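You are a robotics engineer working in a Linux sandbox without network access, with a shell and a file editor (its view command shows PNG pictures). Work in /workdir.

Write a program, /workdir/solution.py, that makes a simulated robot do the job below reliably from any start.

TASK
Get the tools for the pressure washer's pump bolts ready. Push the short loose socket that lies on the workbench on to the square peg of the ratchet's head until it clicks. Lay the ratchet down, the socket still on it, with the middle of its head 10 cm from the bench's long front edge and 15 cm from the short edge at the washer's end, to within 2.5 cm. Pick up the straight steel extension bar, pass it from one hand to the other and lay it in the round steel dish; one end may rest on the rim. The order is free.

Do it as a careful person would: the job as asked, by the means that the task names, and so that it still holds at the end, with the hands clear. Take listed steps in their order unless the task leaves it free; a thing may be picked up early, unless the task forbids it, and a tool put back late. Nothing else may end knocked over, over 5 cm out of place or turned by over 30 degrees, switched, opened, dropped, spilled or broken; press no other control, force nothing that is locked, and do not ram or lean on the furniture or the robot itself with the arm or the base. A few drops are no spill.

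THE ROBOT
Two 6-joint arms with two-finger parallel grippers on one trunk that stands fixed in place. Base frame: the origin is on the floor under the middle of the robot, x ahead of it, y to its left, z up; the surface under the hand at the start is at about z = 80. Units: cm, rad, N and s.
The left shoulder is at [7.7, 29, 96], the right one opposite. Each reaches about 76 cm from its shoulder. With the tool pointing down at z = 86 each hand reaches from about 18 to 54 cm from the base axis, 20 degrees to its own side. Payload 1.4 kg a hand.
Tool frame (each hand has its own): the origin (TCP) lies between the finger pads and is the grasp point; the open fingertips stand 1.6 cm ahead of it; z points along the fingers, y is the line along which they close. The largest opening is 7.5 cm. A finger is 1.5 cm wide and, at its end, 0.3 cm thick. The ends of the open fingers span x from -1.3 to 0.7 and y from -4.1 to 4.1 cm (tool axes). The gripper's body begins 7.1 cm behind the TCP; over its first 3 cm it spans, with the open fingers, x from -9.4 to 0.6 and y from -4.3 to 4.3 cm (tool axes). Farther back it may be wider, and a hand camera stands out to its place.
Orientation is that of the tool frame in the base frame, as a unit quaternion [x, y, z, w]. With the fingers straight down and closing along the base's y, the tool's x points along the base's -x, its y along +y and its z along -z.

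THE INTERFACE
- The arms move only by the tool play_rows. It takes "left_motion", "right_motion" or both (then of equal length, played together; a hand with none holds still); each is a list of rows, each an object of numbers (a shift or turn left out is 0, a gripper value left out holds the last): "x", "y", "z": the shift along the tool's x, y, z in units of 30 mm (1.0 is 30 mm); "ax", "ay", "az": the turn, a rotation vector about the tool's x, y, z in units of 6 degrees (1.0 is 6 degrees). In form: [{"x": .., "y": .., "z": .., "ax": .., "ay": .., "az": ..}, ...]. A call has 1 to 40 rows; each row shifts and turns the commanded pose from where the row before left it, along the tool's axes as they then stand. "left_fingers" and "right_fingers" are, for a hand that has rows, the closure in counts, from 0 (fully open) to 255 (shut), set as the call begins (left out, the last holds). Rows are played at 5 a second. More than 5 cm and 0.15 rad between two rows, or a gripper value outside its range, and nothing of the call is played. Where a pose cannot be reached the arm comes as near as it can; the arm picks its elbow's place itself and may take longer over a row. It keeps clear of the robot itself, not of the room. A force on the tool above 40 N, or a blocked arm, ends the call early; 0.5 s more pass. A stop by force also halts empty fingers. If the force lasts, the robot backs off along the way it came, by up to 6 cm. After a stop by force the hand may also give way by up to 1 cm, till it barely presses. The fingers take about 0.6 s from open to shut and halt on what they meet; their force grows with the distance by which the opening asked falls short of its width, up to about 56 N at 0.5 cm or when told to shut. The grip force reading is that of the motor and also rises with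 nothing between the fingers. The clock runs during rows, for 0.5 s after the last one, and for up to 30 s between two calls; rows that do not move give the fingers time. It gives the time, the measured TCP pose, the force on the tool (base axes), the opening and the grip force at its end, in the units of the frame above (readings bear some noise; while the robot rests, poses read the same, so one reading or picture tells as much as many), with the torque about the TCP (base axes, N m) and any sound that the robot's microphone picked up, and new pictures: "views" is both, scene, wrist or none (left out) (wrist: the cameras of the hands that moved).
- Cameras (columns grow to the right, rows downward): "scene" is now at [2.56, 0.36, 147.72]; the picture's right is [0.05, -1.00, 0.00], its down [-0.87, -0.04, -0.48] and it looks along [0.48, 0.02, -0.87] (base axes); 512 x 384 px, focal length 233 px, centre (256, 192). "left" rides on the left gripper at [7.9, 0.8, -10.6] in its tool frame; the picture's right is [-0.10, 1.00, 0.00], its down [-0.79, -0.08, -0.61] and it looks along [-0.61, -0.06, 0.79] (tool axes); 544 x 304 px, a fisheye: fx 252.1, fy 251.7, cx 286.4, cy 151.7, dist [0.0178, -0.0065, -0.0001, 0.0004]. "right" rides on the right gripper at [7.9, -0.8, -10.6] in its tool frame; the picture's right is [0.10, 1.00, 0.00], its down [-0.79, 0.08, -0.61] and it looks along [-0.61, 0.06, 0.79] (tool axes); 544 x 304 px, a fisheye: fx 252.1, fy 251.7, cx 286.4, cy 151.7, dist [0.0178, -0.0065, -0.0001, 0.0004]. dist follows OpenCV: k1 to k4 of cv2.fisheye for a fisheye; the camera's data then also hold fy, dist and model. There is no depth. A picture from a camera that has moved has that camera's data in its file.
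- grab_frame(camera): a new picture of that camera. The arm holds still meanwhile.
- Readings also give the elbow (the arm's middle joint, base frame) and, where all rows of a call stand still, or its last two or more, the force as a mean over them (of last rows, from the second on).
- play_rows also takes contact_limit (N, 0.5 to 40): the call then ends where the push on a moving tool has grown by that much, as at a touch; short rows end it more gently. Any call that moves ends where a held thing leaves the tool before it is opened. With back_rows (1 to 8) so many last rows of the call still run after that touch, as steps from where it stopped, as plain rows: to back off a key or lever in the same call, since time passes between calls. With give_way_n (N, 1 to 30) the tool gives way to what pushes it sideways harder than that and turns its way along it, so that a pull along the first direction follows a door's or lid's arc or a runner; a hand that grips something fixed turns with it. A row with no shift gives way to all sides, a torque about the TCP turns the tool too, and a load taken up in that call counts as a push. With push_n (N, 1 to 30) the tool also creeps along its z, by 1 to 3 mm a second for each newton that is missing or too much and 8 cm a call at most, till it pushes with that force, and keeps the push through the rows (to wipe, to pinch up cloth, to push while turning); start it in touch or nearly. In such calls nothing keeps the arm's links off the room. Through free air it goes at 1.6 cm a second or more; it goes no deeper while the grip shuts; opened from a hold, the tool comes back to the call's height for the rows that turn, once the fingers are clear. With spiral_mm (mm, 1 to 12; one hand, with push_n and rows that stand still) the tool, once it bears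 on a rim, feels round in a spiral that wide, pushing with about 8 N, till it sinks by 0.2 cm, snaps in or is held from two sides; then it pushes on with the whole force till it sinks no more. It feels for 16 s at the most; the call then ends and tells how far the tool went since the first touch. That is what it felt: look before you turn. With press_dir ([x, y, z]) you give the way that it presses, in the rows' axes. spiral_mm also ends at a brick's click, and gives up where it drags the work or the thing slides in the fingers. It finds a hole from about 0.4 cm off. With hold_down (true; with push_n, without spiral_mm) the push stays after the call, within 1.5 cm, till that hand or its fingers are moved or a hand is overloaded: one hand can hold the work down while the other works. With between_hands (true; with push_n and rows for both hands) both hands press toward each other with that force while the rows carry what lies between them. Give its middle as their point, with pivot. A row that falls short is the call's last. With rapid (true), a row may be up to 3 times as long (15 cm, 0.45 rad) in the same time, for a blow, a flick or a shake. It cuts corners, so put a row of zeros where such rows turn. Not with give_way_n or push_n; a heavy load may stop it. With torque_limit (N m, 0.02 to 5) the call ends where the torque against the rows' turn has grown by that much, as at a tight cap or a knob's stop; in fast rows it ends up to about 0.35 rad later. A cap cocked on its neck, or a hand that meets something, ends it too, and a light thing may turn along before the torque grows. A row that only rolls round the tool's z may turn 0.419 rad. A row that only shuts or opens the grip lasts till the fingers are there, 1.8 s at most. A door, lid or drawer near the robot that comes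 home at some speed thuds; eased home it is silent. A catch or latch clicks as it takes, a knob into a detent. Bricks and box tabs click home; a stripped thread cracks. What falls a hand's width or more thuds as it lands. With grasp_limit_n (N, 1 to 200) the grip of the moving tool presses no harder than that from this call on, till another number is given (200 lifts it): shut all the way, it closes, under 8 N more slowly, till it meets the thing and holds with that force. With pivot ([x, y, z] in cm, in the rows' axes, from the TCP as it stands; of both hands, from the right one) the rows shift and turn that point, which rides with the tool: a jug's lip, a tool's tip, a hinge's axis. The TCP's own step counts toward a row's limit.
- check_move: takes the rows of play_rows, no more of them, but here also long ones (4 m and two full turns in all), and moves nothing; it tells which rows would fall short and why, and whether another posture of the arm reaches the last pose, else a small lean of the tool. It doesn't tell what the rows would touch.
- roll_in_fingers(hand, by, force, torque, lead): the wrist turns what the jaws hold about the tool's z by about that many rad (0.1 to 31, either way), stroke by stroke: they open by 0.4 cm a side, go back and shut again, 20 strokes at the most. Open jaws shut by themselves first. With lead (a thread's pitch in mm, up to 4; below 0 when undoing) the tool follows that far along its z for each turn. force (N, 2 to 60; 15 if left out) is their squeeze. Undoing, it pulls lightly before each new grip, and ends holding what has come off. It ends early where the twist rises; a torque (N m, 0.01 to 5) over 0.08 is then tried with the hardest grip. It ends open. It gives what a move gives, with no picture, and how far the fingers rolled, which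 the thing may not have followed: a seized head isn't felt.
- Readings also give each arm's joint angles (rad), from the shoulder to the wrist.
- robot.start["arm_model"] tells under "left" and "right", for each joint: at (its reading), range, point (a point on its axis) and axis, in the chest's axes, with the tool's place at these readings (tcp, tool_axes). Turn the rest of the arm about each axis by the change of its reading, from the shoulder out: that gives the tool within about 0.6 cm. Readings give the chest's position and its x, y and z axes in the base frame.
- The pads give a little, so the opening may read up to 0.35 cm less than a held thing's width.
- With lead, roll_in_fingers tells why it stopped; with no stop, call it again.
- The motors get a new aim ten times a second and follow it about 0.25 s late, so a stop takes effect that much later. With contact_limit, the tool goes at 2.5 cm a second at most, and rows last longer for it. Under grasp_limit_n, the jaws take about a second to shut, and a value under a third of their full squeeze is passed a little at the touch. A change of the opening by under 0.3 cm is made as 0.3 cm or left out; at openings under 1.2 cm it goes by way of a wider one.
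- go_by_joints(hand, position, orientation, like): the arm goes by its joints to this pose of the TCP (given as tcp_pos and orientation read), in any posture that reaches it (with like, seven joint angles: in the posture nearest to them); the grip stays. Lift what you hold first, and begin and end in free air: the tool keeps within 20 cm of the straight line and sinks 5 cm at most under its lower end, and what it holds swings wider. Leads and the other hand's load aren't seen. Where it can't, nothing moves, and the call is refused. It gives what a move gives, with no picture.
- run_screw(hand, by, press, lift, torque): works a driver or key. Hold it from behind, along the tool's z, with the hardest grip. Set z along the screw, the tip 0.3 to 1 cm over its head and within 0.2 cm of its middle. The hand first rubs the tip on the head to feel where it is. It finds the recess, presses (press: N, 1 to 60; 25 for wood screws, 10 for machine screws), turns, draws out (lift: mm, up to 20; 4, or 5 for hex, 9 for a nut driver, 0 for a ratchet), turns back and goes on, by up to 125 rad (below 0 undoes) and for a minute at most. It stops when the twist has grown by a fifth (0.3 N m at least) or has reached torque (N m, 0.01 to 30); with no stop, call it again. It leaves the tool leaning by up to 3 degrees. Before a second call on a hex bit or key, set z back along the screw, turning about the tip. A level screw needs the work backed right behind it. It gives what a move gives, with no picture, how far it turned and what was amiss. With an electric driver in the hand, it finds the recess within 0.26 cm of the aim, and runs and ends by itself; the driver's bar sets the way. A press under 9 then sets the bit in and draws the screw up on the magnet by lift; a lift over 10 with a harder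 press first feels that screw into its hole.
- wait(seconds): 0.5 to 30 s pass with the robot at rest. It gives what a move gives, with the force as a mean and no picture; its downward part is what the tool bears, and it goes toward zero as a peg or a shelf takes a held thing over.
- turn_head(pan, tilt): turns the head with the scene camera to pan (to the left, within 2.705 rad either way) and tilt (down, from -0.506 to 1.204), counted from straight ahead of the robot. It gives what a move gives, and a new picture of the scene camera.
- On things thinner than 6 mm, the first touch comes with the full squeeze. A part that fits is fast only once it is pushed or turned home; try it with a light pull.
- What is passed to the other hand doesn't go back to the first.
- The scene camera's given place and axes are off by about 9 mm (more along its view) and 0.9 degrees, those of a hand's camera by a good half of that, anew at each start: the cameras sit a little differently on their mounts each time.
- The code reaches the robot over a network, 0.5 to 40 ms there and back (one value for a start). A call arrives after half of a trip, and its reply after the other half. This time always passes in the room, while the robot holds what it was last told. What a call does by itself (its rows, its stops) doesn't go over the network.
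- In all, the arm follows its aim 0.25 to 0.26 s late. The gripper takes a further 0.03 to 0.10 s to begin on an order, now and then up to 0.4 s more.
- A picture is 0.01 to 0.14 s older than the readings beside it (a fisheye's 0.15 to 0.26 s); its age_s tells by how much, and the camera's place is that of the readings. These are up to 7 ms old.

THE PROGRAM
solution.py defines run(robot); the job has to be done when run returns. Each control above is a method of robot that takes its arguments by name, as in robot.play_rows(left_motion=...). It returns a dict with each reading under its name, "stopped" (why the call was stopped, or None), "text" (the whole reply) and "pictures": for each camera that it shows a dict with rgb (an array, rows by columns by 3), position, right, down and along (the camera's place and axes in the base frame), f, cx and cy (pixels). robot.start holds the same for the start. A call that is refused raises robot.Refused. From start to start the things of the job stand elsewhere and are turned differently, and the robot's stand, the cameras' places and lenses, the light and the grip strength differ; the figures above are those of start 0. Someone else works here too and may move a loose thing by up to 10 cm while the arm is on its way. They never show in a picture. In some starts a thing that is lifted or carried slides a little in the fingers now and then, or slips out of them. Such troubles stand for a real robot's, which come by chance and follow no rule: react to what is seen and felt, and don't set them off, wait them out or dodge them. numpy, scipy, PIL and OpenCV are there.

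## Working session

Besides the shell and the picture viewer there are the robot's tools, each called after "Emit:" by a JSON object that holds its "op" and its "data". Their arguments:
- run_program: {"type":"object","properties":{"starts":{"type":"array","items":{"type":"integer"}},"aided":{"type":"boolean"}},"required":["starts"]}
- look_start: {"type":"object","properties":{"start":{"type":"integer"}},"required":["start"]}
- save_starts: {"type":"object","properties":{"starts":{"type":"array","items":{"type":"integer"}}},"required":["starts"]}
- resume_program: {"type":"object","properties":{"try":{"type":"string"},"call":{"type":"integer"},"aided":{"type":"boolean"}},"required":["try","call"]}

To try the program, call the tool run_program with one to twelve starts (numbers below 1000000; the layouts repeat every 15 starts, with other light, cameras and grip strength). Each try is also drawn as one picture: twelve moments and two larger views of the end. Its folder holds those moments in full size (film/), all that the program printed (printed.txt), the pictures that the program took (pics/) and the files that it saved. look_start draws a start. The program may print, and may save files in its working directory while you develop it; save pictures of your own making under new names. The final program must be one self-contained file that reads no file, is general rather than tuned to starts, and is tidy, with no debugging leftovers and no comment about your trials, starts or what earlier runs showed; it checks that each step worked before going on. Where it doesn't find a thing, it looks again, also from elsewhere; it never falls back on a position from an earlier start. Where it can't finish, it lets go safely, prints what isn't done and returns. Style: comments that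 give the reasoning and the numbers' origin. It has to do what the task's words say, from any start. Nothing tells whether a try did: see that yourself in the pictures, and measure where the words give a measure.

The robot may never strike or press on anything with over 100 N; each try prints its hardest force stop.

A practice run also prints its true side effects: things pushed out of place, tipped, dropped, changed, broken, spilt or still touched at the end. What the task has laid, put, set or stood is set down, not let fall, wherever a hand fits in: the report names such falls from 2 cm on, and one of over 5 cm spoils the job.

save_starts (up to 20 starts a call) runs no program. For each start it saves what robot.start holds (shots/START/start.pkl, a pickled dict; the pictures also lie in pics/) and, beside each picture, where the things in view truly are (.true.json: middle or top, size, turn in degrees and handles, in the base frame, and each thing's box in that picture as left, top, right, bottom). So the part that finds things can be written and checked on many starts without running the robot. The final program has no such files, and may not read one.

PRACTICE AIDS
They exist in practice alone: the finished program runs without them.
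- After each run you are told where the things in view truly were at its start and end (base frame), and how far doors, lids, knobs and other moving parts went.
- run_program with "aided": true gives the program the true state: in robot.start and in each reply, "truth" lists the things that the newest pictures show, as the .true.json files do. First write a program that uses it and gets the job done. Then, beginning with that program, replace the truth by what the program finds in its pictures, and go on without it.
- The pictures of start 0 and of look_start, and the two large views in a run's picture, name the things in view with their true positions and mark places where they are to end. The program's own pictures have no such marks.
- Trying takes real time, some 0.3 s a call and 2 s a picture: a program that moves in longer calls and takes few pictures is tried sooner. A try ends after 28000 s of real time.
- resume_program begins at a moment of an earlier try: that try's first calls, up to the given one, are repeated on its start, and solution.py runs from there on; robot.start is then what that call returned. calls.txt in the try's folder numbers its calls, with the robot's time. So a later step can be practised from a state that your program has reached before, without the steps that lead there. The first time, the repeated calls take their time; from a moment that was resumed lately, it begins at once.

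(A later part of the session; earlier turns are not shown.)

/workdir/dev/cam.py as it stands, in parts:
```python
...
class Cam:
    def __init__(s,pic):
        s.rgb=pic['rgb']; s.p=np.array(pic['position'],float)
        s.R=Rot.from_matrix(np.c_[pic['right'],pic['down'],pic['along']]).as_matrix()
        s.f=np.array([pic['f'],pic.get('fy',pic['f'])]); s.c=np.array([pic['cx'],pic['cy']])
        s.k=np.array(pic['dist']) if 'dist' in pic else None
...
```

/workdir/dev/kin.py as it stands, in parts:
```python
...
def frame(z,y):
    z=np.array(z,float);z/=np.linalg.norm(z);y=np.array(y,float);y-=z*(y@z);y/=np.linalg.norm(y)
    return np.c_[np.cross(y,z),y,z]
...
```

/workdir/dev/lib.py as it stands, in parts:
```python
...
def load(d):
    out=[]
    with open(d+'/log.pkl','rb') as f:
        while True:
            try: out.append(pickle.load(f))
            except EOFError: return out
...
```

```bash
mkdir -p /workdir/src; cd /workdir/src; cat > a_geometry.py <<'EOF'
import cv2
import numpy as np
from scipy.optimize import least_squares
from scipy.spatial.transform import Rotation

BENCH_Z = 80.0          # height of the bench top, from the robot's description
UP = np.array([0.0, 0.0, 1.0])
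FINGERS_DOWN = np.diag([-1.0, 1.0, -1.0])
FULL_GAP = 7.5
HANDS = ("left", "right")
SIDE = {"left": 1.0, "right": -1.0}     # sign of y on each arm's own side


class Setback(Exception):
    """A step did not work out; whoever can try it another way catches this."""


# ---------------------------------------------------------------- geometry

def unit(v):
    v = np.asarray(v, float)
    return v / np.linalg.norm(v, axis=-1, keepdims=True)


def turn(vector):
    """Rotation matrix of a rotation vector (rad)."""
    angle = np.linalg.norm(vector)
    if angle < 1e-12:
        return np.eye(3)
    x, y, z = np.asarray(vector) / angle
    k = np.array([[0, -z, y], [z, 0, -x], [-y, x, 0]])
    return np.eye(3) + np.sin(angle) * k + (1 - np.cos(angle)) * k @ k


def about(axis, degrees):
    return turn(unit(axis) * np.radians(degrees))


def turn_vector(matrix):
    return Rotation.from_matrix(matrix).as_rotvec()


def level(degrees):
    """Level unit vector, counted from the base's x toward its y."""
    return np.array([np.cos(np.radians(degrees)), np.sin(np.radians(degrees)), 0.0])


def heading(v):
    return np.degrees(np.arctan2(v[1], v[0]))


def angle_between(a, b):
    return np.degrees(np.arccos(np.clip(unit(a) @ unit(b), -1, 1)))


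class Pose:
    """A place p and axes R (as columns)."""

    def __init__(self, p, R=np.eye(3)):
        self.p, self.R = np.array(p, float), np.array(R, float)

    def __matmul__(self, other):
        return Pose(self.p + self.R @ other.p, self.R @ other.R)

    def inverse(self):
        return Pose(-self.R.T @ self.p, self.R.T)

    def at(self, points):
        return self.p + np.asarray(points, float) @ self.R.T

    def local(self, points):
        return (np.asarray(points, float) - self.p) @ self.R

    def shifted(self, by):
        return Pose(self.p + by, self.R)

    def nudged(self, step):
        """Shifted by step[:3] and turned about its own place by step[3:], in base axes."""
        return Pose(self.p + step[:3], turn(step[3:]) @ self.R)

    def step_to(self, other):
        return np.r_[other.p - self.p, turn_vector(other.R @ self.R.T)]


def axes_from(z, y):
    """Right-handed axes with this z, and y as near to the given one as can be."""
    z = unit(z)
    y = unit(y - z * (np.asarray(y) @ z))
    return np.column_stack([np.cross(y, z), y, z])


# ---------------------------------------------------------------- arms

class Arm:
    """Kinematics of one arm. The links stand at the read angles plus `offsets`, and the
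    camera sits `mount` away from where it is told to be; Survey estimates both."""

    JOINTS = [0, 1, 3, 4, 5, 6]     # the third of the seven readings is a dummy

    def __init__(self, name, start):
        model = start["arm_model"][name]
        chest = Pose(start["chest position"], np.array(start["chest axes"]).T)
        self.name = name
        self.home = np.array(model["at"])[self.JOINTS]
        self.limits = np.array(model["range"])[self.JOINTS]
        self.points = chest.at(np.array(model["point"])[self.JOINTS])
        self.axes = unit(np.array(model["axis"])[self.JOINTS] @ chest.R.T)
        tool_axes = Rotation.from_matrix(chest.R @ np.array(model["tool_axes"]).T).as_matrix()
        self.tool = Pose(chest.at(model["tcp"]), tool_axes)
        self.offsets = np.zeros(6)
        self.mount = np.zeros(6)
        self.take(start)
        self.aim = self.read        # the commanded pose, which the rows count from

    def take(self, reply):
        name = self.name
        self.q = np.array(reply[name + "_joint angles"])[self.JOINTS]
        self.read = Pose(reply[name + "_tcp_pos"],
                         Rotation.from_quat(reply[name + "_orientation"]).as_matrix())
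        self.gap = reply[name + "_finger_gap"]
        self.force = np.array(reply[name + "_contact_force"])

    def chain(self, q):
        """Tool pose at these angles, and a point and the direction of each joint's axis."""
        carried, points, axes = Pose(np.zeros(3)), [], []
        for point, axis, angle in zip(self.points, self.axes, q - self.home):
            points.append(carried.at(point))
            axes.append(carried.R @ axis)
            R = turn(axis * angle)
            carried = carried @ Pose(point - R @ point, R)
        return carried @ self.tool, np.array(points), np.array(axes)

    def correction(self, q):
        """The rigid motion that takes what is read at angles q to where it truly is."""
        return self.chain(q + self.offsets)[0] @ self.chain(q)[0].inverse()

    @property
    def pose(self):
        return self.correction(self.q) @ self.read

    def solve(self, pose, seed=None):
        """Angles to be read when the tool truly has this pose; None if out of reach."""
        q = (self.q if seed is None else seed).copy()
        low, high = self.limits[:, 0] + 0.02, self.limits[:, 1] - 0.02
        weights = np.array([1, 1, 1, 20, 20, 20])   # a turn counts as over a hand's length
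        for _ in range(40):
            now, points, axes = self.chain(q + self.offsets)
            miss = now.step_to(pose) * weights
            if np.linalg.norm(miss) < 0.005:
                return q
            jac = np.vstack([np.cross(axes, now.p - points).T, axes.T]) * weights[:, None]
            step = np.linalg.solve(jac.T @ jac + 0.3 * np.eye(6), jac.T @ miss)
            q, before = np.clip(q + step / max(1, np.abs(step).max() / 0.4), low, high), q
            if np.abs(q - before).max() < 1e-5:
                break
        return None

    def ease(self, pose):
        """How far (rad) the posture for this pose keeps from the joints' ends; -1 if out of reach."""
        q = self.solve(pose, self.home)
        if q is None:
            return -1.0
        room = np.minimum(q - self.limits[:, 0], self.limits[:, 1] - q)
        room[2] = (q[2] - 0.45) / 2     # the elbow: near straight, the arm is soft and inexact
        room[3] *= 2                    # the wrist's pitch works near its end in all downward poses
        return room.min()
EOF
cat > b_survey.py <<'EOF'


# ---------------------------------------------------------------- pictures

def blur(image, sigma):
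    return cv2.GaussianBlur(image.astype(np.float32), (0, 0), sigma)


def sample(image, pixels, border=0.0):
    """Bilinear values of a float image at pixels (..., 2)."""
    flat = np.asarray(pixels, np.float32).reshape(-1, 2)
    rows = -(-len(flat) // 1024)        # OpenCV's maps must stay under 32768 on a side
    grid = np.zeros((rows * 1024, 2), np.float32)
    grid[:len(flat)] = flat
    values = cv2.remap(image, grid.reshape(rows, 1024, 2), None, cv2.INTER_LINEAR,
                       borderValue=border)
    return values.reshape((-1,) + image.shape[2:])[:len(flat)].reshape(
        np.shape(pixels)[:-1] + image.shape[2:])


class Grid:
    """A level raster over the bench; rows run along x, columns along y."""

    def __init__(self, x0, x1, y0, y1, cell):
        self.origin, self.cell = np.array([x0, y0], float), cell
        rows, columns = np.mgrid[:round((x1 - x0) / cell), :round((y1 - y0) / cell)]
        self.points = self.place(np.stack([rows, columns], -1))
        self.shape = rows.shape

    def place(self, cells):
        xy = self.origin + self.cell * np.asarray(cells, float)
        return np.concatenate([xy, np.full(xy.shape[:-1] + (1,), BENCH_Z)], -1)

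    def pixels(self, points):
        return ((np.asarray(points)[..., :2] - self.origin) / self.cell)[..., ::-1]


# All that the hands can reach of the bench: finely for its grain, coarsely for searching.
FINE = Grid(18, 74, -48, 42, 0.1)
COARSE = Grid(14, 78, -52, 52, 0.2)


class View:
    """A picture with its lens, its given pose and the best estimate of its true pose."""

    def __init__(self, picture, arm=None):
        self.rgb, self.arm = picture["rgb"], arm
        self.focal = np.array([picture["f"], picture.get("fy", picture["f"])])
        self.centre = np.array([picture["cx"], picture["cy"]])
        self.dist = picture.get("dist")
        axes = np.column_stack([picture["right"], picture["down"], picture["along"]])
        self.given = Pose(picture["position"], Rotation.from_matrix(axes).as_matrix())
        if arm:
            self.q, self.gap = arm.q, arm.gap
            self.seat = arm.read.inverse() @ self.given     # the camera in the tool frame, as given
        self.pose = self.expected()
        self.grey = np.log(self.rgb.astype(np.float32).mean(2) + 10)
        self.grains = {}
        self.tied = 0
        self.find_wood()

    def expected(self):
        if not self.arm:
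            return self.given
        return self.arm.correction(self.q) @ self.given @ self.seat.inverse() @ self.mounted()

    def mounted(self):
        """The camera's true pose in the tool frame."""
        return self.seat.nudged(self.arm.mount)

    @property
    def tool(self):
        """Where the tool was, going by this picture."""
        return self.pose @ self.mounted().inverse()

    def bend(self, angle):
        return 1 + np.polyval(np.r_[self.dist[::-1], 0], angle * angle)

    def image_of(self, v):
        """Pixels of points given in the camera's own axes."""
        if self.dist is None:
            return v[..., :2] / np.maximum(v[..., 2:], 1e-6) * self.focal + self.centre
        off = np.hypot(v[..., 0], v[..., 1]) + 1e-9
        angle = np.minimum(np.arctan2(off, v[..., 2]), 1.6)
        return v[..., :2] * (angle * self.bend(angle) / off)[..., None] * self.focal + self.centre

    def project(self, points):
        return self.image_of(self.pose.local(points))

    def find_wood(self):
        """Wood is the warmest large surface. Its tint shifts with the light, so it is read from
        each picture; the floor lies 0.35 below it on this scale, steel and the fingers 0.55."""
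        logs = np.log(blur(self.rgb, 0.8) + 4)
        warmth = 2 * logs[..., 0] - logs[..., 1] - logs[..., 2]
        ahead = sample(warmth, self.project(COARSE.points[100:220:3, 120:380:3]), np.nan)
        ahead = ahead[np.isfinite(ahead)]
        if len(ahead) < 50:
            ahead = warmth.ravel()
        self.tint = warmth - np.median(ahead[ahead > np.percentile(ahead, 85) - 0.25])
        self.wood = (self.tint > -0.22) & (logs[..., 0] > np.log(35))

    def grain(self, coarse, bench):
        """The bench top as seen from straight above, band-passed to leave the grain without
        the shadows: (grain, where it is valid, the pose it was drawn with)."""
        if coarse in self.grains:
            drift = self.grains[coarse][2].step_to(self.pose)
            if np.linalg.norm(drift[:3]) + 25 * np.linalg.norm(drift[3:]) < 0.15:
                return self.grains[coarse]
        grid = COARSE if coarse else FINE
        v = self.pose.local(grid.points).astype(np.float32)
        pixels = self.image_of(v).astype(np.float32)
        wood = cv2.morphologyEx(self.wood.astype(np.uint8), cv2.MORPH_CLOSE, np.ones((3, 3)))
        wood = cv2.erode(wood, np.ones((5, 5)), borderValue=0)
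        footprint = (v * v).sum(-1) / self.focal[0] / (self.pose.p[2] - BENCH_Z)    # cm a pixel
        valid = (cv2.remap(wood, pixels, None, cv2.INTER_NEAREST) * bench.covers(grid.points, 1.2)
                 * (footprint < (2.8 * grid.cell if self.arm else 0.9))).astype(np.float32)
        smooth = blur(self.grey, 0.9 if coarse and self.arm else 0.5)
        grey = cv2.remap(smooth, pixels, None, cv2.INTER_LINEAR) * valid
        band = sum(sign * blur(grey, s) / (blur(valid, s) + 1e-3) for sign, s in ((1, 1), (-1, 4.5)))
        self.grains[coarse] = np.tanh(band * valid / 0.05), valid, self.pose
        return self.grains[coarse]


def match_patches(first, second, half, search, most):
    """Cells of `first` and the cells of `second` that show the same grain, by correlation."""
    size = 2 * half + 1
    usable = (cv2.blur(first[1], (size, size)) > 0.93) & (cv2.blur(second[1], (size, size)) > 0.6)
    cells = np.argwhere(usable[half:-half:half, half:-half:half]) * half + half
    cells = cells[np.unique(np.linspace(0, len(cells) - 1, min(most, len(cells))).astype(int))]
    padded = cv2.copyMakeBorder(second[0], search, search, search, search, cv2.BORDER_CONSTANT)
    pairs = []
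    for r, c in cells:
        score = cv2.matchTemplate(
            padded[r - half:r + half + 1 + 2 * search, c - half:c + half + 1 + 2 * search],
            first[0][r - half:r + half + 1, c - half:c + half + 1], cv2.TM_CCOEFF_NORMED)
        _, best, _, (j, i) = cv2.minMaxLoc(score)
        if best < 0.5 or not (0 < i < 2 * search and 0 < j < 2 * search):
            continue
        n = score[i - 1:i + 2, j - 1:j + 2]     # a paraboloid through the peak gives fractions
        skew = (n[0, 2] + n[2, 0] - n[0, 0] - n[2, 2]) / 4
        curve = np.array([[2 * best - n[0, 1] - n[2, 1], skew], [skew, 2 * best - n[1, 0] - n[1, 2]]])
        if np.linalg.det(curve) > 1e-7:
            part = np.linalg.solve(curve, [(n[2, 1] - n[0, 1]) / 2, (n[1, 2] - n[1, 0]) / 2])
            if np.abs(part).max() < 1:
                pairs.append([r, c, r + i - search + part[0], c + j - search + part[1]])
    pairs = np.array(pairs).reshape(-1, 4)
    if len(pairs) >= 8:
        _, agree = cv2.findHomography(pairs[:, :2].copy(), pairs[:, 2:].copy(), cv2.RANSAC, 1.5)
        if agree is not None and agree.sum() >= max(8, 0.3 * len(pairs)):
            return pairs[agree.ravel() > 0]
    return pairs[:0]


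class Bench:
    """The bench's front left corner (the washer's end) and the way its edges run."""

    def __init__(self, views):
        # Each edge is a step: in tint at the left (floor), in brightness at the front (the
        # bench's darker face and shelf). Edges lower down fall elsewhere in each view.
        def step(image_of, rows):
            total, seen = np.zeros(COARSE.shape), np.zeros(COARSE.shape)
            for view in views:
                flat = sample(image_of(view), view.project(COARSE.points), np.nan)
                wood = sample(view.wood.astype(np.float32), view.project(COARSE.points))
                kernel = np.r_[-np.ones(4), 0, np.ones(4)] / 4
                rise = cv2.filter2D(flat, -1, kernel[:, None] if rows else -kernel[None])
                inside = np.roll(wood, -4, 0) if rows else np.roll(wood, 4, 1)
                known = np.isfinite(rise) & (inside > 0.5)
                total[known] += np.clip(rise[known], -0.4, 0.4)
                seen += known
            return (total / (seen + 0.5)).astype(np.float32)

        fronts, lefts = step(lambda v: v.grey, True), step(lambda v: v.tint, False)
        depths, widths = np.arange(15, 50, 0.1), np.arange(5, 48, 0.1)
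        best = -np.inf
        for yaw in np.arange(-20, 20.1, 0.5):
            deep, wide = level(yaw), level(yaw + 90)
            lines = depths[:, None, None] * deep + np.arange(-35, 15, 0.5)[:, None] * wide
            front = sample(fronts, COARSE.pixels(lines)).mean(1)
            # The top's own edge is the hindmost of the strong steps.
            strong = np.flatnonzero((front > 0.5 * front.max()) & (front > np.roll(front, 1))
                                    & (front >= np.roll(front, -1)))
            depth = depths[strong[-1] if len(strong) else 0]
            lines = widths[:, None, None] * wide + (depth + np.arange(2, 30, 0.5))[:, None] * deep
            left = sample(lefts, COARSE.pixels(lines)).mean(1)
            if front.max() + left.max() > best:
                best = front.max() + left.max()
                self.clarity = min(front.max(), left.max())
                self.frame = Pose(depth * deep + widths[left.argmax()] * wide + BENCH_Z * UP,
                                  about(UP, yaw))

    def place(self, from_front, from_left, height=0.0):
        return self.frame.at([from_front, -from_left, height])

    def covers(self, points, margin):
        inside = self.frame.local(points)
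        return (inside[..., 0] > margin) & (inside[..., 1] < -margin)


class Survey:
    """Puts all pictures into one true frame, and so calibrates the arms.

    The readings are off by degrees, mostly through a fixed offset in each joint. Every picture
    shows the same flat, grained bench top, so matching the grain ties the cameras' poses to
    each other; the fingertips tie each camera to its tool. One least-squares fit gives the
    poses, the joints' offsets and the cameras' seats."""

    # Expected errors (cm, rad), from the robot's description: its "2 to 6 degrees" at the hand
    # come mostly from the wrist. SLACK is what offsets and seat leave unexplained in a picture.
    OFFSETS = np.radians([1.2, 0.8, 1.5, 2.5, 1.5, 2.5])
    MOUNT = np.array([0.4, 0.4, 0.4, 0.008, 0.008, 0.008])
    SCENE = np.array([0.9, 0.9, 0.9, 0.014, 0.014, 0.014])
    SLACK = np.array([0.09, 0.09, 0.09, 0.0035, 0.0035, 0.0035])
    TIP = np.array([0.52, FULL_GAP / 2 + 0.12, 1.55])   # a fingertip's corner nearest the camera

    def __init__(self, arms, scene):
        self.arms, self.scene = list(arms.values()), scene
        self.views = [scene]
        self.ties = {}      # (view, view) -> the rays of both to the same spots, and their weight
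        self.tips = []      # (view, pixels of its two fingertips)
        self.bench = Bench([scene])

    def tie(self, view, other, search):
        coarse = other is self.scene
        grid = COARSE if coarse else FINE
        first, second = view.grain(coarse, self.bench), other.grain(coarse, self.bench)
        pairs = match_patches(first, second, 14 if coarse else 16, round(search / grid.cell), 70)
        key = self.views.index(view), self.views.index(other)
        self.ties.pop(key, None)
        if len(pairs):
            # A match is good to about half a cell across the grain and a whole one along it.
            self.ties[key] = (first[2].local(grid.place(pairs[:, :2])),
                              second[2].local(grid.place(pairs[:, 2:])),
                              np.array([2.0, 1.0]) / grid.cell)
        return len(pairs)

    def tie_to_neighbours(self, view, count):
        valid = view.grain(False, self.bench)[1][::8, ::8]
        others = [v for v in self.views[1:self.views.index(view)] if v.tied and False in v.grains]
        others.sort(key=lambda v: -(v.grains[False][1][::8, ::8] * valid).sum())
        view.tied += sum(self.tie(view, other, 0.6) for other in others[:count])

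    def calibrate(self, views):
        """Takes in the first pictures, whose poses may be off by up to 5 cm on the bench."""
        self.views += views
        for arm in self.arms:
            own = [v for v in views if v.arm is arm]
            if own:
                self.tips.append((own[0], self.find_tips(own)))
        for search in (5.0, 1.6):
            for view in views:
                view.tied = self.tie(view, self.scene, search)
            self.solve(6)
        for view in views:
            self.tie_to_neighbours(view, 4)
        self.solve(4)
        self.bench = Bench([v for v in self.views if v.tied or v is self.scene])

    def add(self, view):
        self.views.append(view)
        self.tie_to_neighbours(view, 3)
        if view.tied < 40:
            view.tied += self.tie(view, self.scene, 1.6)
        self.solve(3)

    def find_tips(self, views):
        """The fingers stay put in the pictures while the bright bench moves behind them."""
        red = np.percentile([v.rgb[..., 0] for v in views], 75, axis=0).astype(np.float32)
        view, found = views[0], []
        for side in (1, -1):
            tip, root = view.image_of(view.seat.local(
                np.array([self.TIP, self.TIP + [-0.3, 0.6, -3.5]]) * [1, side, 1]))
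            way = unit(tip - root)
            window = tip + np.stack(np.meshgrid(*[np.arange(-36, 36, 0.25)] * 2), -1)
            values, along = sample(red, window), (window - tip) @ way
            middle = (np.percentile(values[along < -15], 12) + np.median(values[along > 5])) / 2
            _, labels = cv2.connectedComponents((values < middle).astype(np.uint8))
            finger = labels == np.bincount(labels[(along < -18) & (labels > 0)], minlength=1).argmax()
            end = along[finger].max()
            spot = window[finger & (along > end - 3)].mean(0)
            found.append(spot + way * (end - (spot - tip) @ way))
        return np.array(found)

    def solve(self, rounds):
        """Gauss-Newton over all views' poses and each arm's offsets and mount."""
        count = len(self.views)
        size = 6 * count + 12 * len(self.arms)
        own = {arm: 6 * count + 12 * k + np.arange(12) for k, arm in enumerate(self.arms)}
        for _ in range(rounds):
            normal, slope = np.zeros((size, size)), np.zeros(size)

            def add(index, jac, miss):
                normal[np.ix_(index, index)] += jac.T @ jac
                slope[index] += jac.T @ miss

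            for (i, j), tie in self.ties.items():
                add(np.r_[6 * i:6 * i + 6, 6 * j:6 * j + 6],
                    *self.tie_terms(self.views[i].pose, self.views[j].pose, *tie))
            add(np.arange(6), np.diag(1 / self.SCENE),
                self.scene.given.step_to(self.scene.pose) / self.SCENE)
            for i, view in enumerate(self.views[1:], 1):
                expected = view.expected()
                tool, points, axes = view.arm.chain(view.q + view.arm.offsets)
                by_joints = np.vstack([np.cross(axes, expected.p - points).T, axes.T])
                jac = np.hstack([np.eye(6), -by_joints, -np.kron(np.eye(2), tool.R)])
                miss = expected.step_to(view.pose) / self.SLACK
                trust = 1 / np.sqrt(1 + miss @ miss / 30) / self.SLACK      # a pressed arm bends
                add(np.r_[6 * i:6 * i + 6, own[view.arm]], jac * trust[:, None],
                    miss * self.SLACK * trust)
            for arm in self.arms:
                spread = np.r_[self.OFFSETS, self.MOUNT]
                add(own[arm], np.diag(1 / spread), np.r_[arm.offsets, arm.mount] / spread)
            for view, pixels in self.tips:
                def miss_at(mount):
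                    tips = view.seat.nudged(mount).local([self.TIP, self.TIP * [1, -1, 1]])
                    return (view.image_of(tips) - pixels).ravel() / 0.5     # half a pixel
                miss = miss_at(view.arm.mount)
                jac = [(miss_at(view.arm.mount + 1e-4 * e) - miss) / 1e-4 for e in np.eye(6)]
                add(own[view.arm][6:], np.array(jac).T, miss)
            step = -np.linalg.solve(normal, slope)
            for i, view in enumerate(self.views):
                view.pose = view.pose.nudged(step[6 * i:6 * i + 6])
            for arm in self.arms:
                arm.offsets = arm.offsets + step[own[arm][:6]]
                arm.mount = arm.mount + step[own[arm][6:]]

    @staticmethod
    def tie_terms(first, second, rays_first, rays_second, weight):
        """How far apart the tied rays meet the bench, and how that changes with the two poses."""
        spots, jacs = [], []
        for pose, rays in ((first, rays_first), (second, rays_second)):
            way = rays @ pose.R.T
            reach = way * (BENCH_Z - pose.p[2]) / way[:, 2:]
            shift = np.concatenate([np.tile(np.eye(2), (len(way), 1, 1)),
                                    -(way[:, :2] / way[:, 2:])[..., None]], -1)
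            spots.append((pose.p + reach)[:, :2])
            jacs.append(np.concatenate([shift, np.cross(reach[:, None], shift)], -1))
        miss = spots[0] - spots[1]
        jac = np.concatenate([jacs[0], -jacs[1]], -1)
        # Taken relative to the cameras' height, else shrinking the whole scene would pay.
        jac[..., [2, 8]] -= (miss / (first.p[2] + second.p[2] - 2 * BENCH_Z))[..., None]
        weight = weight / np.sqrt(1 + ((miss * weight) ** 2).sum(1, keepdims=True) / 2)
        return (jac * weight[..., None]).reshape(-1, 12), (miss * weight).ravel()
EOF
cat > d_motion.py <<'EOF'


# ---------------------------------------------------------------- moving

class Body:
    """The robot's controls, in true poses."""

    def __init__(self, robot):
        self.robot = robot
        self.arms = {hand: Arm(hand, robot.start) for hand in HANDS}
        self.reply = robot.start
        self.survey = None

    def take(self, reply):
        self.reply = reply
        for arm in self.arms.values():
            arm.take(reply)
        return reply

    def route(self, hand, goals, pace):
        """Commanded poses along straight lines through the goals, `pace` cm (or a twentieth of
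        that in rad) apart, slowing at the end so that the soft arm does not overshoot."""
        arm = self.arms[hand]
        q, poses = arm.q, []
        start = arm.correction(q) @ arm.aim
        for goal in goals:
            step = start.step_to(goal)
            span = max(np.linalg.norm(step[:3]), 20 * np.linalg.norm(step[3:]))
            shares = np.linspace(0, 1, int(span / pace) + 2)[1:]
            if goal is goals[-1] and span > pace / 2:
                shares = np.r_[shares[:-1], 1 - shares[0] * np.array([0.45, 0.12, 0])]
            for share in shares:
                pose = start.nudged(share * step)
                q = arm.solve(pose, q)
                if q is None:
                    raise Setback(f"the {hand} hand cannot reach {pose.p.round(1)}")
                poses.append(arm.correction(q).inverse() @ pose)
            start = goal
        return poses

    def play(self, routes, **options):
        """Plays commanded poses of one or both hands. True if nothing stopped them."""
        length = max(len(poses) for poses in routes.values())
        for first in range(0, length, 40):
            rows = {}
            for hand, poses in routes.items():
                arm, rows[hand + "_motion"] = self.arms[hand], []
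                for k in range(first, min(first + 40, length)):
                    goal = poses[min(k, len(poses) - 1)]
                    step = arm.aim.inverse() @ goal
                    numbers = np.r_[step.p / 3, np.degrees(turn_vector(step.R)) / 6]
                    rows[hand + "_motion"].append(
                        dict(zip(("x", "y", "z", "ax", "ay", "az"), numbers.tolist())))
                    arm.aim = goal
            stopped = self.take(self.robot.play_rows(**rows, **options))["stopped"]
            for hand in routes:
                # After a stop, or a pose out of reach, the rows count from where the tool is.
                arm = self.arms[hand]
                if stopped or np.linalg.norm(arm.aim.p - arm.read.p) > 1.5:
                    arm.aim = arm.read
            if stopped:
                return False
        return True

    def move(self, hand, *goals, pace=2.5, **options):
        return self.play({hand: self.route(hand, goals, pace)}, **options)

    def rest(self, hand, rows=2, **options):
        return self.play({hand: [self.arms[hand].aim] * rows}, **options)

    def photograph(self, hand):
        """A picture is up to 0.26 s old, so the arm rests before it is taken."""
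        self.rest(hand, 1, views="wrist")
        return View(self.reply["pictures"][hand], self.arms[hand])

    def look(self, hand):
        view = self.photograph(hand)
        self.survey.add(view)
        return view

    def parking(self, hand):
        """Out to the side, where the arm hides nothing from the head's camera."""
        return Pose([24, 40 * SIDE[hand], 100], FINGERS_DOWN)

    def lean(self, hand, yaw=0.0, pitch=0.0, roll=0.0):
        """Tool axes: turned inward by yaw, then leant so that the fingers point ahead by pitch
        and toward the other arm by roll (degrees)."""
        side = SIDE[hand]
        return (about([1, 0, 0], -side * roll) @ about([0, 1, 0], -pitch)
                @ about(UP, -side * yaw) @ FINGERS_DOWN)

    # TCP behind the bench's front edge, to the arm's own side, above the bench; yaw, pitch, roll.
    # They vary every joint, look at the bench's near half and keep 15 cm short of the washer.
    CALIBRATION = [(2, 14, 17, 0, -8, 0), (8, 6, 12, -25, 12, 15), (6, 0, 18, 30, 10, 20),
                   (10, 8, 11, 85, 25, 0), (2, -6, 12, 60, -5, 25), (0, 18, 10, 70, 0, -8)]

    def calibrate(self):
        self.play({hand: self.route(hand, [self.parking(hand)], 3.0) for hand in HANDS})
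        scene = View(self.take(self.robot.turn_head(pan=0.0, tilt=1.0))["pictures"]["scene"])
        self.survey = Survey(self.arms, scene)
        front = self.survey.bench.place(0, 27)[0]
        views = []
        for hand in HANDS:
            for depth, out, height, *lean in self.CALIBRATION:
                pose = Pose([front + depth, SIDE[hand] * out, BENCH_Z + height], self.lean(hand, *lean))
                for _ in range(12):     # draw it toward the shoulder till it is within easy reach
                    if self.arms[hand].ease(pose) > 0.15:
                        self.move(hand, pose, pace=3.0)
                        views.append(self.photograph(hand))
                        break
                    pose = pose.shifted(1.5 * unit((self.arms[hand].points[0] - pose.p) * [1, 1, 0]))
            self.move(hand, self.parking(hand), pace=3.0)
        self.survey.calibrate(views)
EOF
cd /workdir; cat > dev/build.sh <<'EOF'
#!/bin/bash
cat /workdir/src/[a-z]_*.py > /workdir/dev/sol.py
EOF
chmod +x dev/build.sh; dev/build.sh
cat > dev/wrap.py <<'EOF'
import sys, os, pickle, time, traceback, numpy as np
np.set_printoptions(precision=2,suppress=True,linewidth=200)
class Log:
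    def __init__(s,robot,hide=False):
        s.r=robot; s.start=robot.start; s.Refused=robot.Refused; s.n=0; s.truth={}; s.hide=hide
        s.f=open('log.pkl','wb'); pickle.dump(('start',{},robot.start),s.f); s.f.flush(); s.up(robot.start)
    def up(s,r):
        for t in r.get('truth',[]): s.truth[t['name']]=t
    def __getattr__(s,name):
        def call(**k):
            out=getattr(s.r,name)(**k)
            if name not in('check_move',): s.n+=1
            pickle.dump((name,k,out),s.f); s.f.flush(); s.up(out)
            ex=' | '.join(l for l in out.get('text','').split('\n') if l and not l.startswith(('left_','right_','clock','chest','head pan','left joints','right joints')))
            if ex: print(f'   [#{s.n} {name}] {ex}')
            return out
        return call
def wrapped(main,robot):
    real=sys.stdout; sys.stdout=open('dev.txt','w',buffering=1); t=time.time()
    try: main(Log(robot))
    except Exception:
        traceback.print_exc(file=sys.stdout); print(traceback.format_exc()[-400:],file=real)
    finally:
        print('real time',round(time.time()-t),'cpu',round(time.process_time())); sys.stdout=real
EOF
cat > solution.py <<'EOF'
import sys; sys.path.insert(0,'/workdir/dev')
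from sol import *
from wrap import *
def main(robot):
    b=Body(robot); b.calibrate(); s=b.survey
    print('tied',[v.tied for v in s.views]); print('corner',s.bench.frame.p,heading(s.bench.frame.R[:,0]),s.bench.clarity)
    for a in s.arms: print(np.degrees(a.offsets),a.mount)
def run(robot): wrapped(main,robot)
EOF
```

```text
(no output)
```

Emit:
{"op": "run_program", "data": {"starts": [0,3], "aided": true}}

```text
start 0: the program ran to its end; ended at 48 s after 28 calls; force stops 0; side effects: none; picture: runs/005_start0/film.png
truly, at the start (base frame, cm): ratchet middle [46.1, 7.4, 81.6], turned -90.0 degrees; workbench top [68.2, -47.4, 80.0], turned -90.0 degrees; extension bar middle [31.8, -18.8, 80.7], turned -91.0 degrees; steel parts dish middle [49.0, -17.0, 82.1], turned -90.0 degrees; socket middle [35.0, 0.0, 81.3], turned -90.0 degrees; right washer wheel middle [68.5, -16.4, 95.3], turned to 0.0 degrees (shut 0.0, open 360.0); pump bolt middle [64.5, 13.8, 80.6], turned -138.0 degrees
truly, at the end (base frame, cm): ratchet middle [46.1, 7.4, 81.6], turned -90.0 degrees; workbench top [68.2, -47.4, 80.0], turned -90.0 degrees; extension bar middle [31.8, -18.8, 80.7], turned -91.0 degrees; steel parts dish middle [49.0, -17.0, 82.1], turned -90.0 degrees; spanner middle [57.5, -47.0, 80.4], turned -86.0 degrees
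truly, parts that move: right washer wheel turns from 0 (shut) to 360 (open) degrees: 0 at the start, 0 to 0 on the way, 0 at the end

start 3: the program ran to its end; ended at 50 s after 28 calls; force stops 0; side effects: none; picture: runs/005_start3/film.png
truly, at the start (base frame, cm): ratchet middle [52.5, -0.6, 81.6], turned -90.0 degrees; workbench top [78.2, -52.4, 80.0], turned -90.0 degrees; extension bar middle [41.8, -23.8, 80.7], turned -91.0 degrees; steel parts dish middle [59.0, -22.0, 82.1], turned -90.0 degrees; socket middle [45.0, -5.0, 81.3], turned -90.0 degrees
truly, at the end (base frame, cm): ratchet middle [52.5, -0.6, 81.6], turned -90.0 degrees; workbench top [78.2, -52.4, 80.0], turned -90.0 degrees; extension bar middle [41.8, -23.8, 80.7], turned -91.0 degrees; steel parts dish middle [59.0, -22.0, 82.1], turned -90.0 degrees
truly, parts that move: right washer wheel turns from 0 (shut) to 360 (open) degrees: 0 at the start, 0 to 0 on the way, 0 at the end
```

```bash
cd /workdir; cat runs/005*/dev.txt
```

```text
tied [0, 65, 130, 182, 253, 302, 259, 303, 316, 327, 323, 337, 244]
corner [26.4 27.6 80. ] 0.0 0.25891918
[-0.1   0.25  0.01  0.5   0.55 -1.18] [-0.51 -0.3   0.19 -0.    0.    0.  ]
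[-0.94 -0.12  0.17  0.82 -1.04  2.36] [ 0.08  0.21 -0.62 -0.    0.01  0.01]
real time 96 cpu 18
tied [0, 58, 113, 165, 218, 234, 276, 262, 302, 306, 296, 322, 264]
corner [37.6 22.8 80. ] 0.0 0.28614554
[-0.67  0.45 -0.63 -0.5   0.57  0.37] [-0.09 -0.16  0.33  0.   -0.   -0.  ]
[ 0.2   0.05 -0.26 -1.98  0.31  0.43] [ 0.23 -0.08  0.69 -0.   -0.   -0.01]
real time 98 cpu 18
```

```bash
cd /workdir; cat > solution.py <<'EOF'
import sys; sys.path.insert(0,'/workdir/dev')
from sol import *
from wrap import *
def main(robot):
    b=Body(robot); b.calibrate(); s=b.survey
    T=robot.truth; head=np.array(T['ratchet']['centre'])+[0,-8,.5]; sock=np.array(T['socket']['centre'])+[0,0,1]
    hand_=np.array(T['ratchet']['centre'])+[0,4,0]
    for h in HANDS:
        for tg,loc,lean in [(head,(2,0,5),(0,10,0)),(head,(0,0,4),(0,35,0)),(head,(2,0,5),(90,15,0)),(head,(1,0,5),(90,15,35)),(head,(1,0,5),(90,-20,35)),(head,(2,0,5),(45,0,15)),(head,(4,0,6),(0,-10,15)),(head,(1,0,5),(-45,20,20)),
                            (hand_,(1,0,7),(0,20,0)),(hand_,(3,0,8),(0,0,0)),(sock,(3,0,4),(0,-20,0)),(sock,(0,0,3),(0,30,0)),(sock,(3,0,4),(70,0,-10))]:
            R=b.lean(h,*lean); P=Pose(tg-R@np.array(loc),R)
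            low=min(P.at([[0,4.1,1.6],[0,-4.1,1.6],[10,0,-10]])[:,2])
            if b.arms[h].ease(P)<0.03 or low<83.3: print('skip',h,lean,low); continue
            try:
                b.move(h,b.arms[h].pose.shifted([0,0,max(0,90-b.arms[h].pose.p[2])]),P.shifted([0,0,3]),P); v=b.look(h); print(h,len(s.views)-1,lean,v.tied,v.expected().step_to(v.pose)*[10,10,10,57,57,57])
            except Setback as e: print(e)
        b.move(h,b.arms[h].pose.shifted([-3,0,6]),b.parking(h))
    for v in s.views: v.grains={}
    pickle.dump((s,T),open('survey.pkl','wb'))
def run(robot): wrapped(main,robot)
EOF
```

```text
(no output)
```

Emit:
{"op": "run_program", "data": {"starts": [6,8], "aided": true}}

```text
start 6: the program ran to its end; ended at 137 s after 52 calls; force stops 0; side effects: none; picture: runs/006_start6/film.png
truly, at the start (base frame, cm): ratchet middle [44.9, 9.5, 81.6], turned -90.0 degrees; workbench top [68.2, -42.4, 80.0], turned -90.0 degrees; extension bar middle [31.8, -13.8, 80.7], turned -91.0 degrees; steel parts dish middle [49.0, -12.0, 82.1], turned -90.0 degrees; socket middle [35.0, 5.0, 81.3], turned -90.0 degrees; pump bolt middle [64.5, 18.8, 80.6], turned -138.0 degrees; right washer wheel middle [68.5, -11.4, 95.3], turned to 0.0 degrees (shut 0.0, open 360.0)
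truly, at the end (base frame, cm): ratchet middle [44.9, 9.5, 81.6], turned -90.0 degrees; workbench top [68.2, -42.4, 80.0], turned -90.0 degrees; extension bar middle [31.8, -13.8, 80.7], turned -91.0 degrees; steel parts dish middle [49.0, -12.0, 82.1], turned -90.0 degrees; socket middle [35.0, 5.0, 81.3], turned -90.0 degrees; spanner middle [57.5, -42.0, 80.4], turned -86.0 degrees
truly, parts that move: right washer wheel turns from 0 (shut) to 360 (open) degrees: 0 at the start, 0 to 0 on the way, 0 at the end; old pump inlet nut turns from 0 (shut) to 360 (open) degrees: -0 at the start, -0 to -0 on the way, -0 at the end; right engine lug slides from 0 (shut) to 0 (open) mm: 0 at the start, 0 to 0 on the way, 0 at the end

start 8: the program ran to its end; ended at 126 s after 50 calls; force stops 0; side effects: none; picture: runs/006_start8/film.png
truly, at the start (base frame, cm): ratchet middle [45.1, 4.1, 81.6], turned -90.0 degrees; workbench top [73.2, -47.4, 80.0], turned -90.0 degrees; extension bar middle [36.8, -18.8, 80.7], turned -91.0 degrees; steel parts dish middle [54.0, -17.0, 82.1], turned -90.0 degrees; socket middle [40.0, 0.0, 81.3], turned -90.0 degrees; pump bolt middle [69.5, 13.8, 80.6], turned -138.0 degrees; right washer wheel middle [73.5, -16.4, 95.3], turned to 0.0 degrees (shut 0.0, open 360.0)
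truly, at the end (base frame, cm): ratchet middle [45.1, 4.1, 81.6], turned -90.0 degrees; workbench top [73.2, -47.4, 80.0], turned -90.0 degrees; extension bar middle [36.8, -18.8, 80.7], turned -91.0 degrees; steel parts dish middle [54.0, -17.0, 82.1], turned -90.0 degrees; spanner middle [62.5, -47.0, 80.4], turned -86.0 degrees
truly, parts that move: right washer wheel turns from 0 (shut) to 360 (open) degrees: 0 at the start, 0 to 0 on the way, 0 at the end; old pump inlet nut turns from 0 (shut) to 360 (open) degrees: -0 at the start, -0 to -0 on the way, -0 at the end
```

```bash
cd /workdir; cat runs/006*/dev.txt
```

```text
left 13 (0, 10, 0) 169 [-0.65 -0.04  0.58 -0.03  0.17 -0.08]
left 14 (0, 35, 0) 170 [ 0.88 -0.26 -0.48  0.04  0.04 -0.23]
left 15 (90, 15, 0) 182 [1.14 0.11 0.52 0.1  0.06 0.15]
left 16 (90, 15, 35) 193 [-0.3  -1.12 -0.1   0.19  0.01 -0.07]
skip left (90, -20, 35) 84.14204763450698
the left hand cannot reach [46.3  1.4 90.3]
skip left (0, -10, 15) 84.55342234437605
skip left (-45, 20, 20) 83.16436207340593
left 17 (0, 20, 0) 121 [-0.74 -1.86  0.64 -0.12 -0.01 -0.27]
the left hand cannot reach [47.9 13.5 92.6]
skip left (0, -20, 0) 83.52920185990916
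left 18 (0, 30, 0) 197 [ 0.53  0.08 -1.09 -0.01  0.01 -0.1 ]
left 19 (70, 0, -10) 183 [ 1.25 -0.06  0.13 -0.02 -0.17  0.2 ]
skip right (0, 10, 0) 85.79564271557535
right 20 (0, 35, 0) 140 [ 0.6  -0.79 -1.01 -0.16  0.02  0.16]
right 21 (90, 15, 0) 194 [ 1.27  0.65 -1.01 -0.22  0.04 -0.13]
right 22 (90, 15, 35) 141 [ 0.22  0.82  0.49 -0.07 -0.05  0.31]
skip right (90, -20, 35) 84.14204763450698
skip right (45, 0, 15) 84.99982113540916
skip right (0, -10, 15) 84.55342234437605
skip right (-45, 20, 20) 83.16436207340593
skip right (0, 20, 0) 87.01636029556957
skip right (0, 0, 0) 88.0
skip right (0, -20, 0) 83.52920185990916
right 23 (0, 30, 0) 161 [ 0.22 -1.01 -1.51 -0.25  0.03  0.05]
skip right (70, 0, -10) 83.93050705781276
real time 225 cpu 29
skip left (0, 10, 0) 85.79564271557535
left 13 (0, 35, 0) 172 [ 0.19  0.68 -1.07  0.06  0.1  -0.11]
the left hand cannot reach [43.8 -5.9 89.9]
left 14 (90, 15, 35) 192 [-0.33 -0.41  0.33  0.26  0.01 -0.22]
skip left (90, -20, 35) 84.14204763450698
skip left (45, 0, 15) 84.99982113540916
skip left (0, -10, 15) 84.55342234437605
skip left (-45, 20, 20) 83.16436207340593
left 15 (0, 20, 0) 188 [-1.13 -0.71  0.77 -0.21  0.05 -0.3 ]
skip left (0, 0, 0) 88.0
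skip left (0, -20, 0) 83.52920185990916
left 16 (0, 30, 0) 193 [ 0.07  0.88 -0.61  0.    0.07 -0.04]
skip left (70, 0, -10) 83.93050705781276
right 17 (0, 10, 0) 189 [ 0.75  0.29 -0.11 -0.01  0.11 -0.09]
right 18 (0, 35, 0) 190 [-0.23 -0.44 -0.26 -0.17  0.03  0.15]
right 19 (90, 15, 0) 192 [ 0.99 -0.3  -0.53 -0.1   0.16 -0.08]
right 20 (90, 15, 35) 177 [-0.12  0.28  0.72 -0.12 -0.03  0.19]
skip right (90, -20, 35) 84.14204763450698
right 21 (45, 0, 15) 201 [ 0.09  1.28 -0.5  -0.   -0.02  0.15]
skip right (0, -10, 15) 84.55342234437605
skip right (-45, 20, 20) 83.16436207340593
skip right (0, 20, 0) 87.01636029556957
skip right (0, 0, 0) 88.0
skip right (0, -20, 0) 83.52920185990916
right 22 (0, 30, 0) 192 [-0.57 -0.14 -0.6  -0.18  0.06  0.11]
skip right (70, 0, -10) 83.93050705781276
real time 215 cpu 26
```

```bash
cd /workdir; cat > /tmp/t.py <<'EOF'
import sys; sys.path.insert(0,'/workdir/dev')
from sol import *
import pickle
from PIL import Image
ims=[]
for run,ids in (('006_start6',[13,15,20,21,22,16]),('006_start8',[13,14,17,19,20,21])):
    s,T=pickle.load(open(f'runs/{run}/survey.pkl','rb'))
    c=np.array(T['ratchet']['centre'])
    # x toward the head, z along the peg
    n=about([0,1,0],-23)@UP; F=Pose(c+[0,-8,0]+0.35*n,np.column_stack([[0,-1,0],np.cross(n,[0,-1,0]),n]))
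    for i in ids:
        v=s.views[i]
        yy,xx=np.meshgrid(np.arange(2.6,-2.6,-.02),np.arange(-4.5,3.2,.02),indexing='ij')
        uv=v.project(F.at(np.stack([xx,yy,0*xx],-1))).astype(np.float32)
        im=cv2.remap(v.rgb,uv,None,cv2.INTER_CUBIC)
        for x in range(-4,4):
            for y in range(-2,3): cv2.circle(im,(int((x+4.5)/.02),int((2.6-y)/.02)),1,(255,0,0),-1)
        cv2.putText(im,f'{run[-1]}:{i} '+str(unit(F.local(v.pose.p)).round(2)),(3,14),0,.45,(255,255,0))
        ims.append(im)
Image.fromarray(np.vstack([np.hstack(ims[i:i+4]) for i in range(0,12,4)])).save('/tmp/m0.png')
EOF
python3 /tmp/t.py
```

```text
(no output)
```

View /tmp/m0.png

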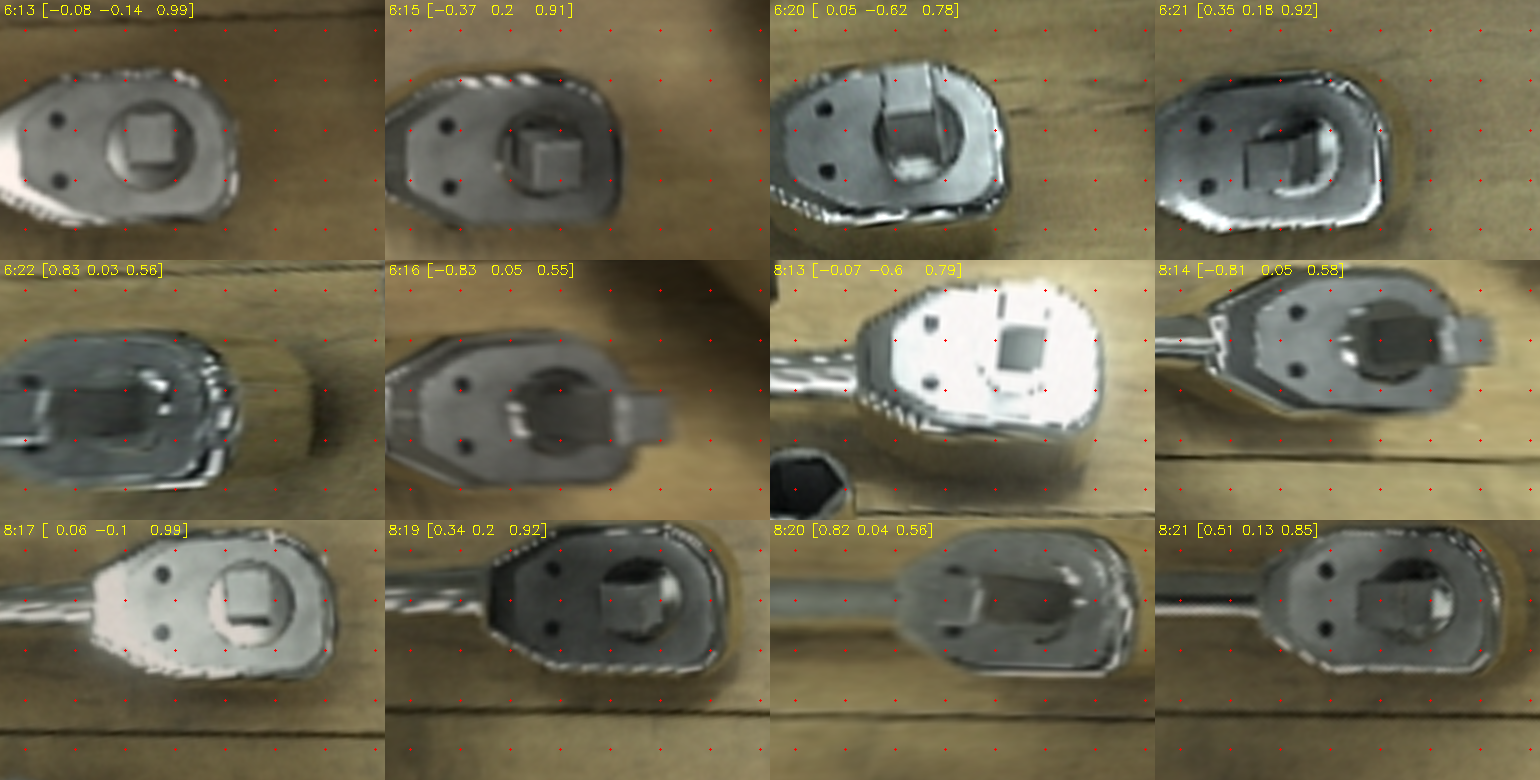

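```bash
cd /workdir; cat > /tmp/t.py <<'EOF'
import sys; sys.path.insert(0,'/workdir/dev')
from sol import *
import pickle
from PIL import Image
ims=[]
for run,off in (('006_start6',[-.3,-1.6,0]),('006_start8',[-.5,0.3,0])):
    s,T=pickle.load(open(f'runs/{run}/survey.pkl','rb'))
    c=np.array(T['socket']['centre'])+off; c[2]=82.7; n=0
    for i,v in enumerate(s.views):
        u=v.project(c)
        if not(10<u[0]<530 and 10<u[1]<(230 if i else 380)): continue
        xx,yy=np.meshgrid(np.arange(2.2,-3.2,-.03),np.arange(2.4,-2.4,-.03),indexing='ij')
        uv=v.project(c+np.stack([xx,yy,0*xx],-1)).astype(np.float32)
        im=cv2.remap(v.rgb,uv,None,cv2.INTER_CUBIC)
        cv2.circle(im,(80,73),1,(255,0,0),-1)
        cv2.putText(im,f'{run[-1]}:{i} {angle_between(v.pose.p-c,UP):.0f} {np.linalg.norm(v.pose.p-c):.0f}',(3,14),0,.45,(255,255,0))
        ims.append(im); n+=1
ims=ims[:40]
while len(ims)%10: ims.append(ims[0]*0)
Image.fromarray(np.vstack([np.hstack(ims[i:i+10]) for i in range(0,len(ims),10)])).save('/tmp/m0.png')
EOF
python3 /tmp/t.py
```

```text
(no output)
```

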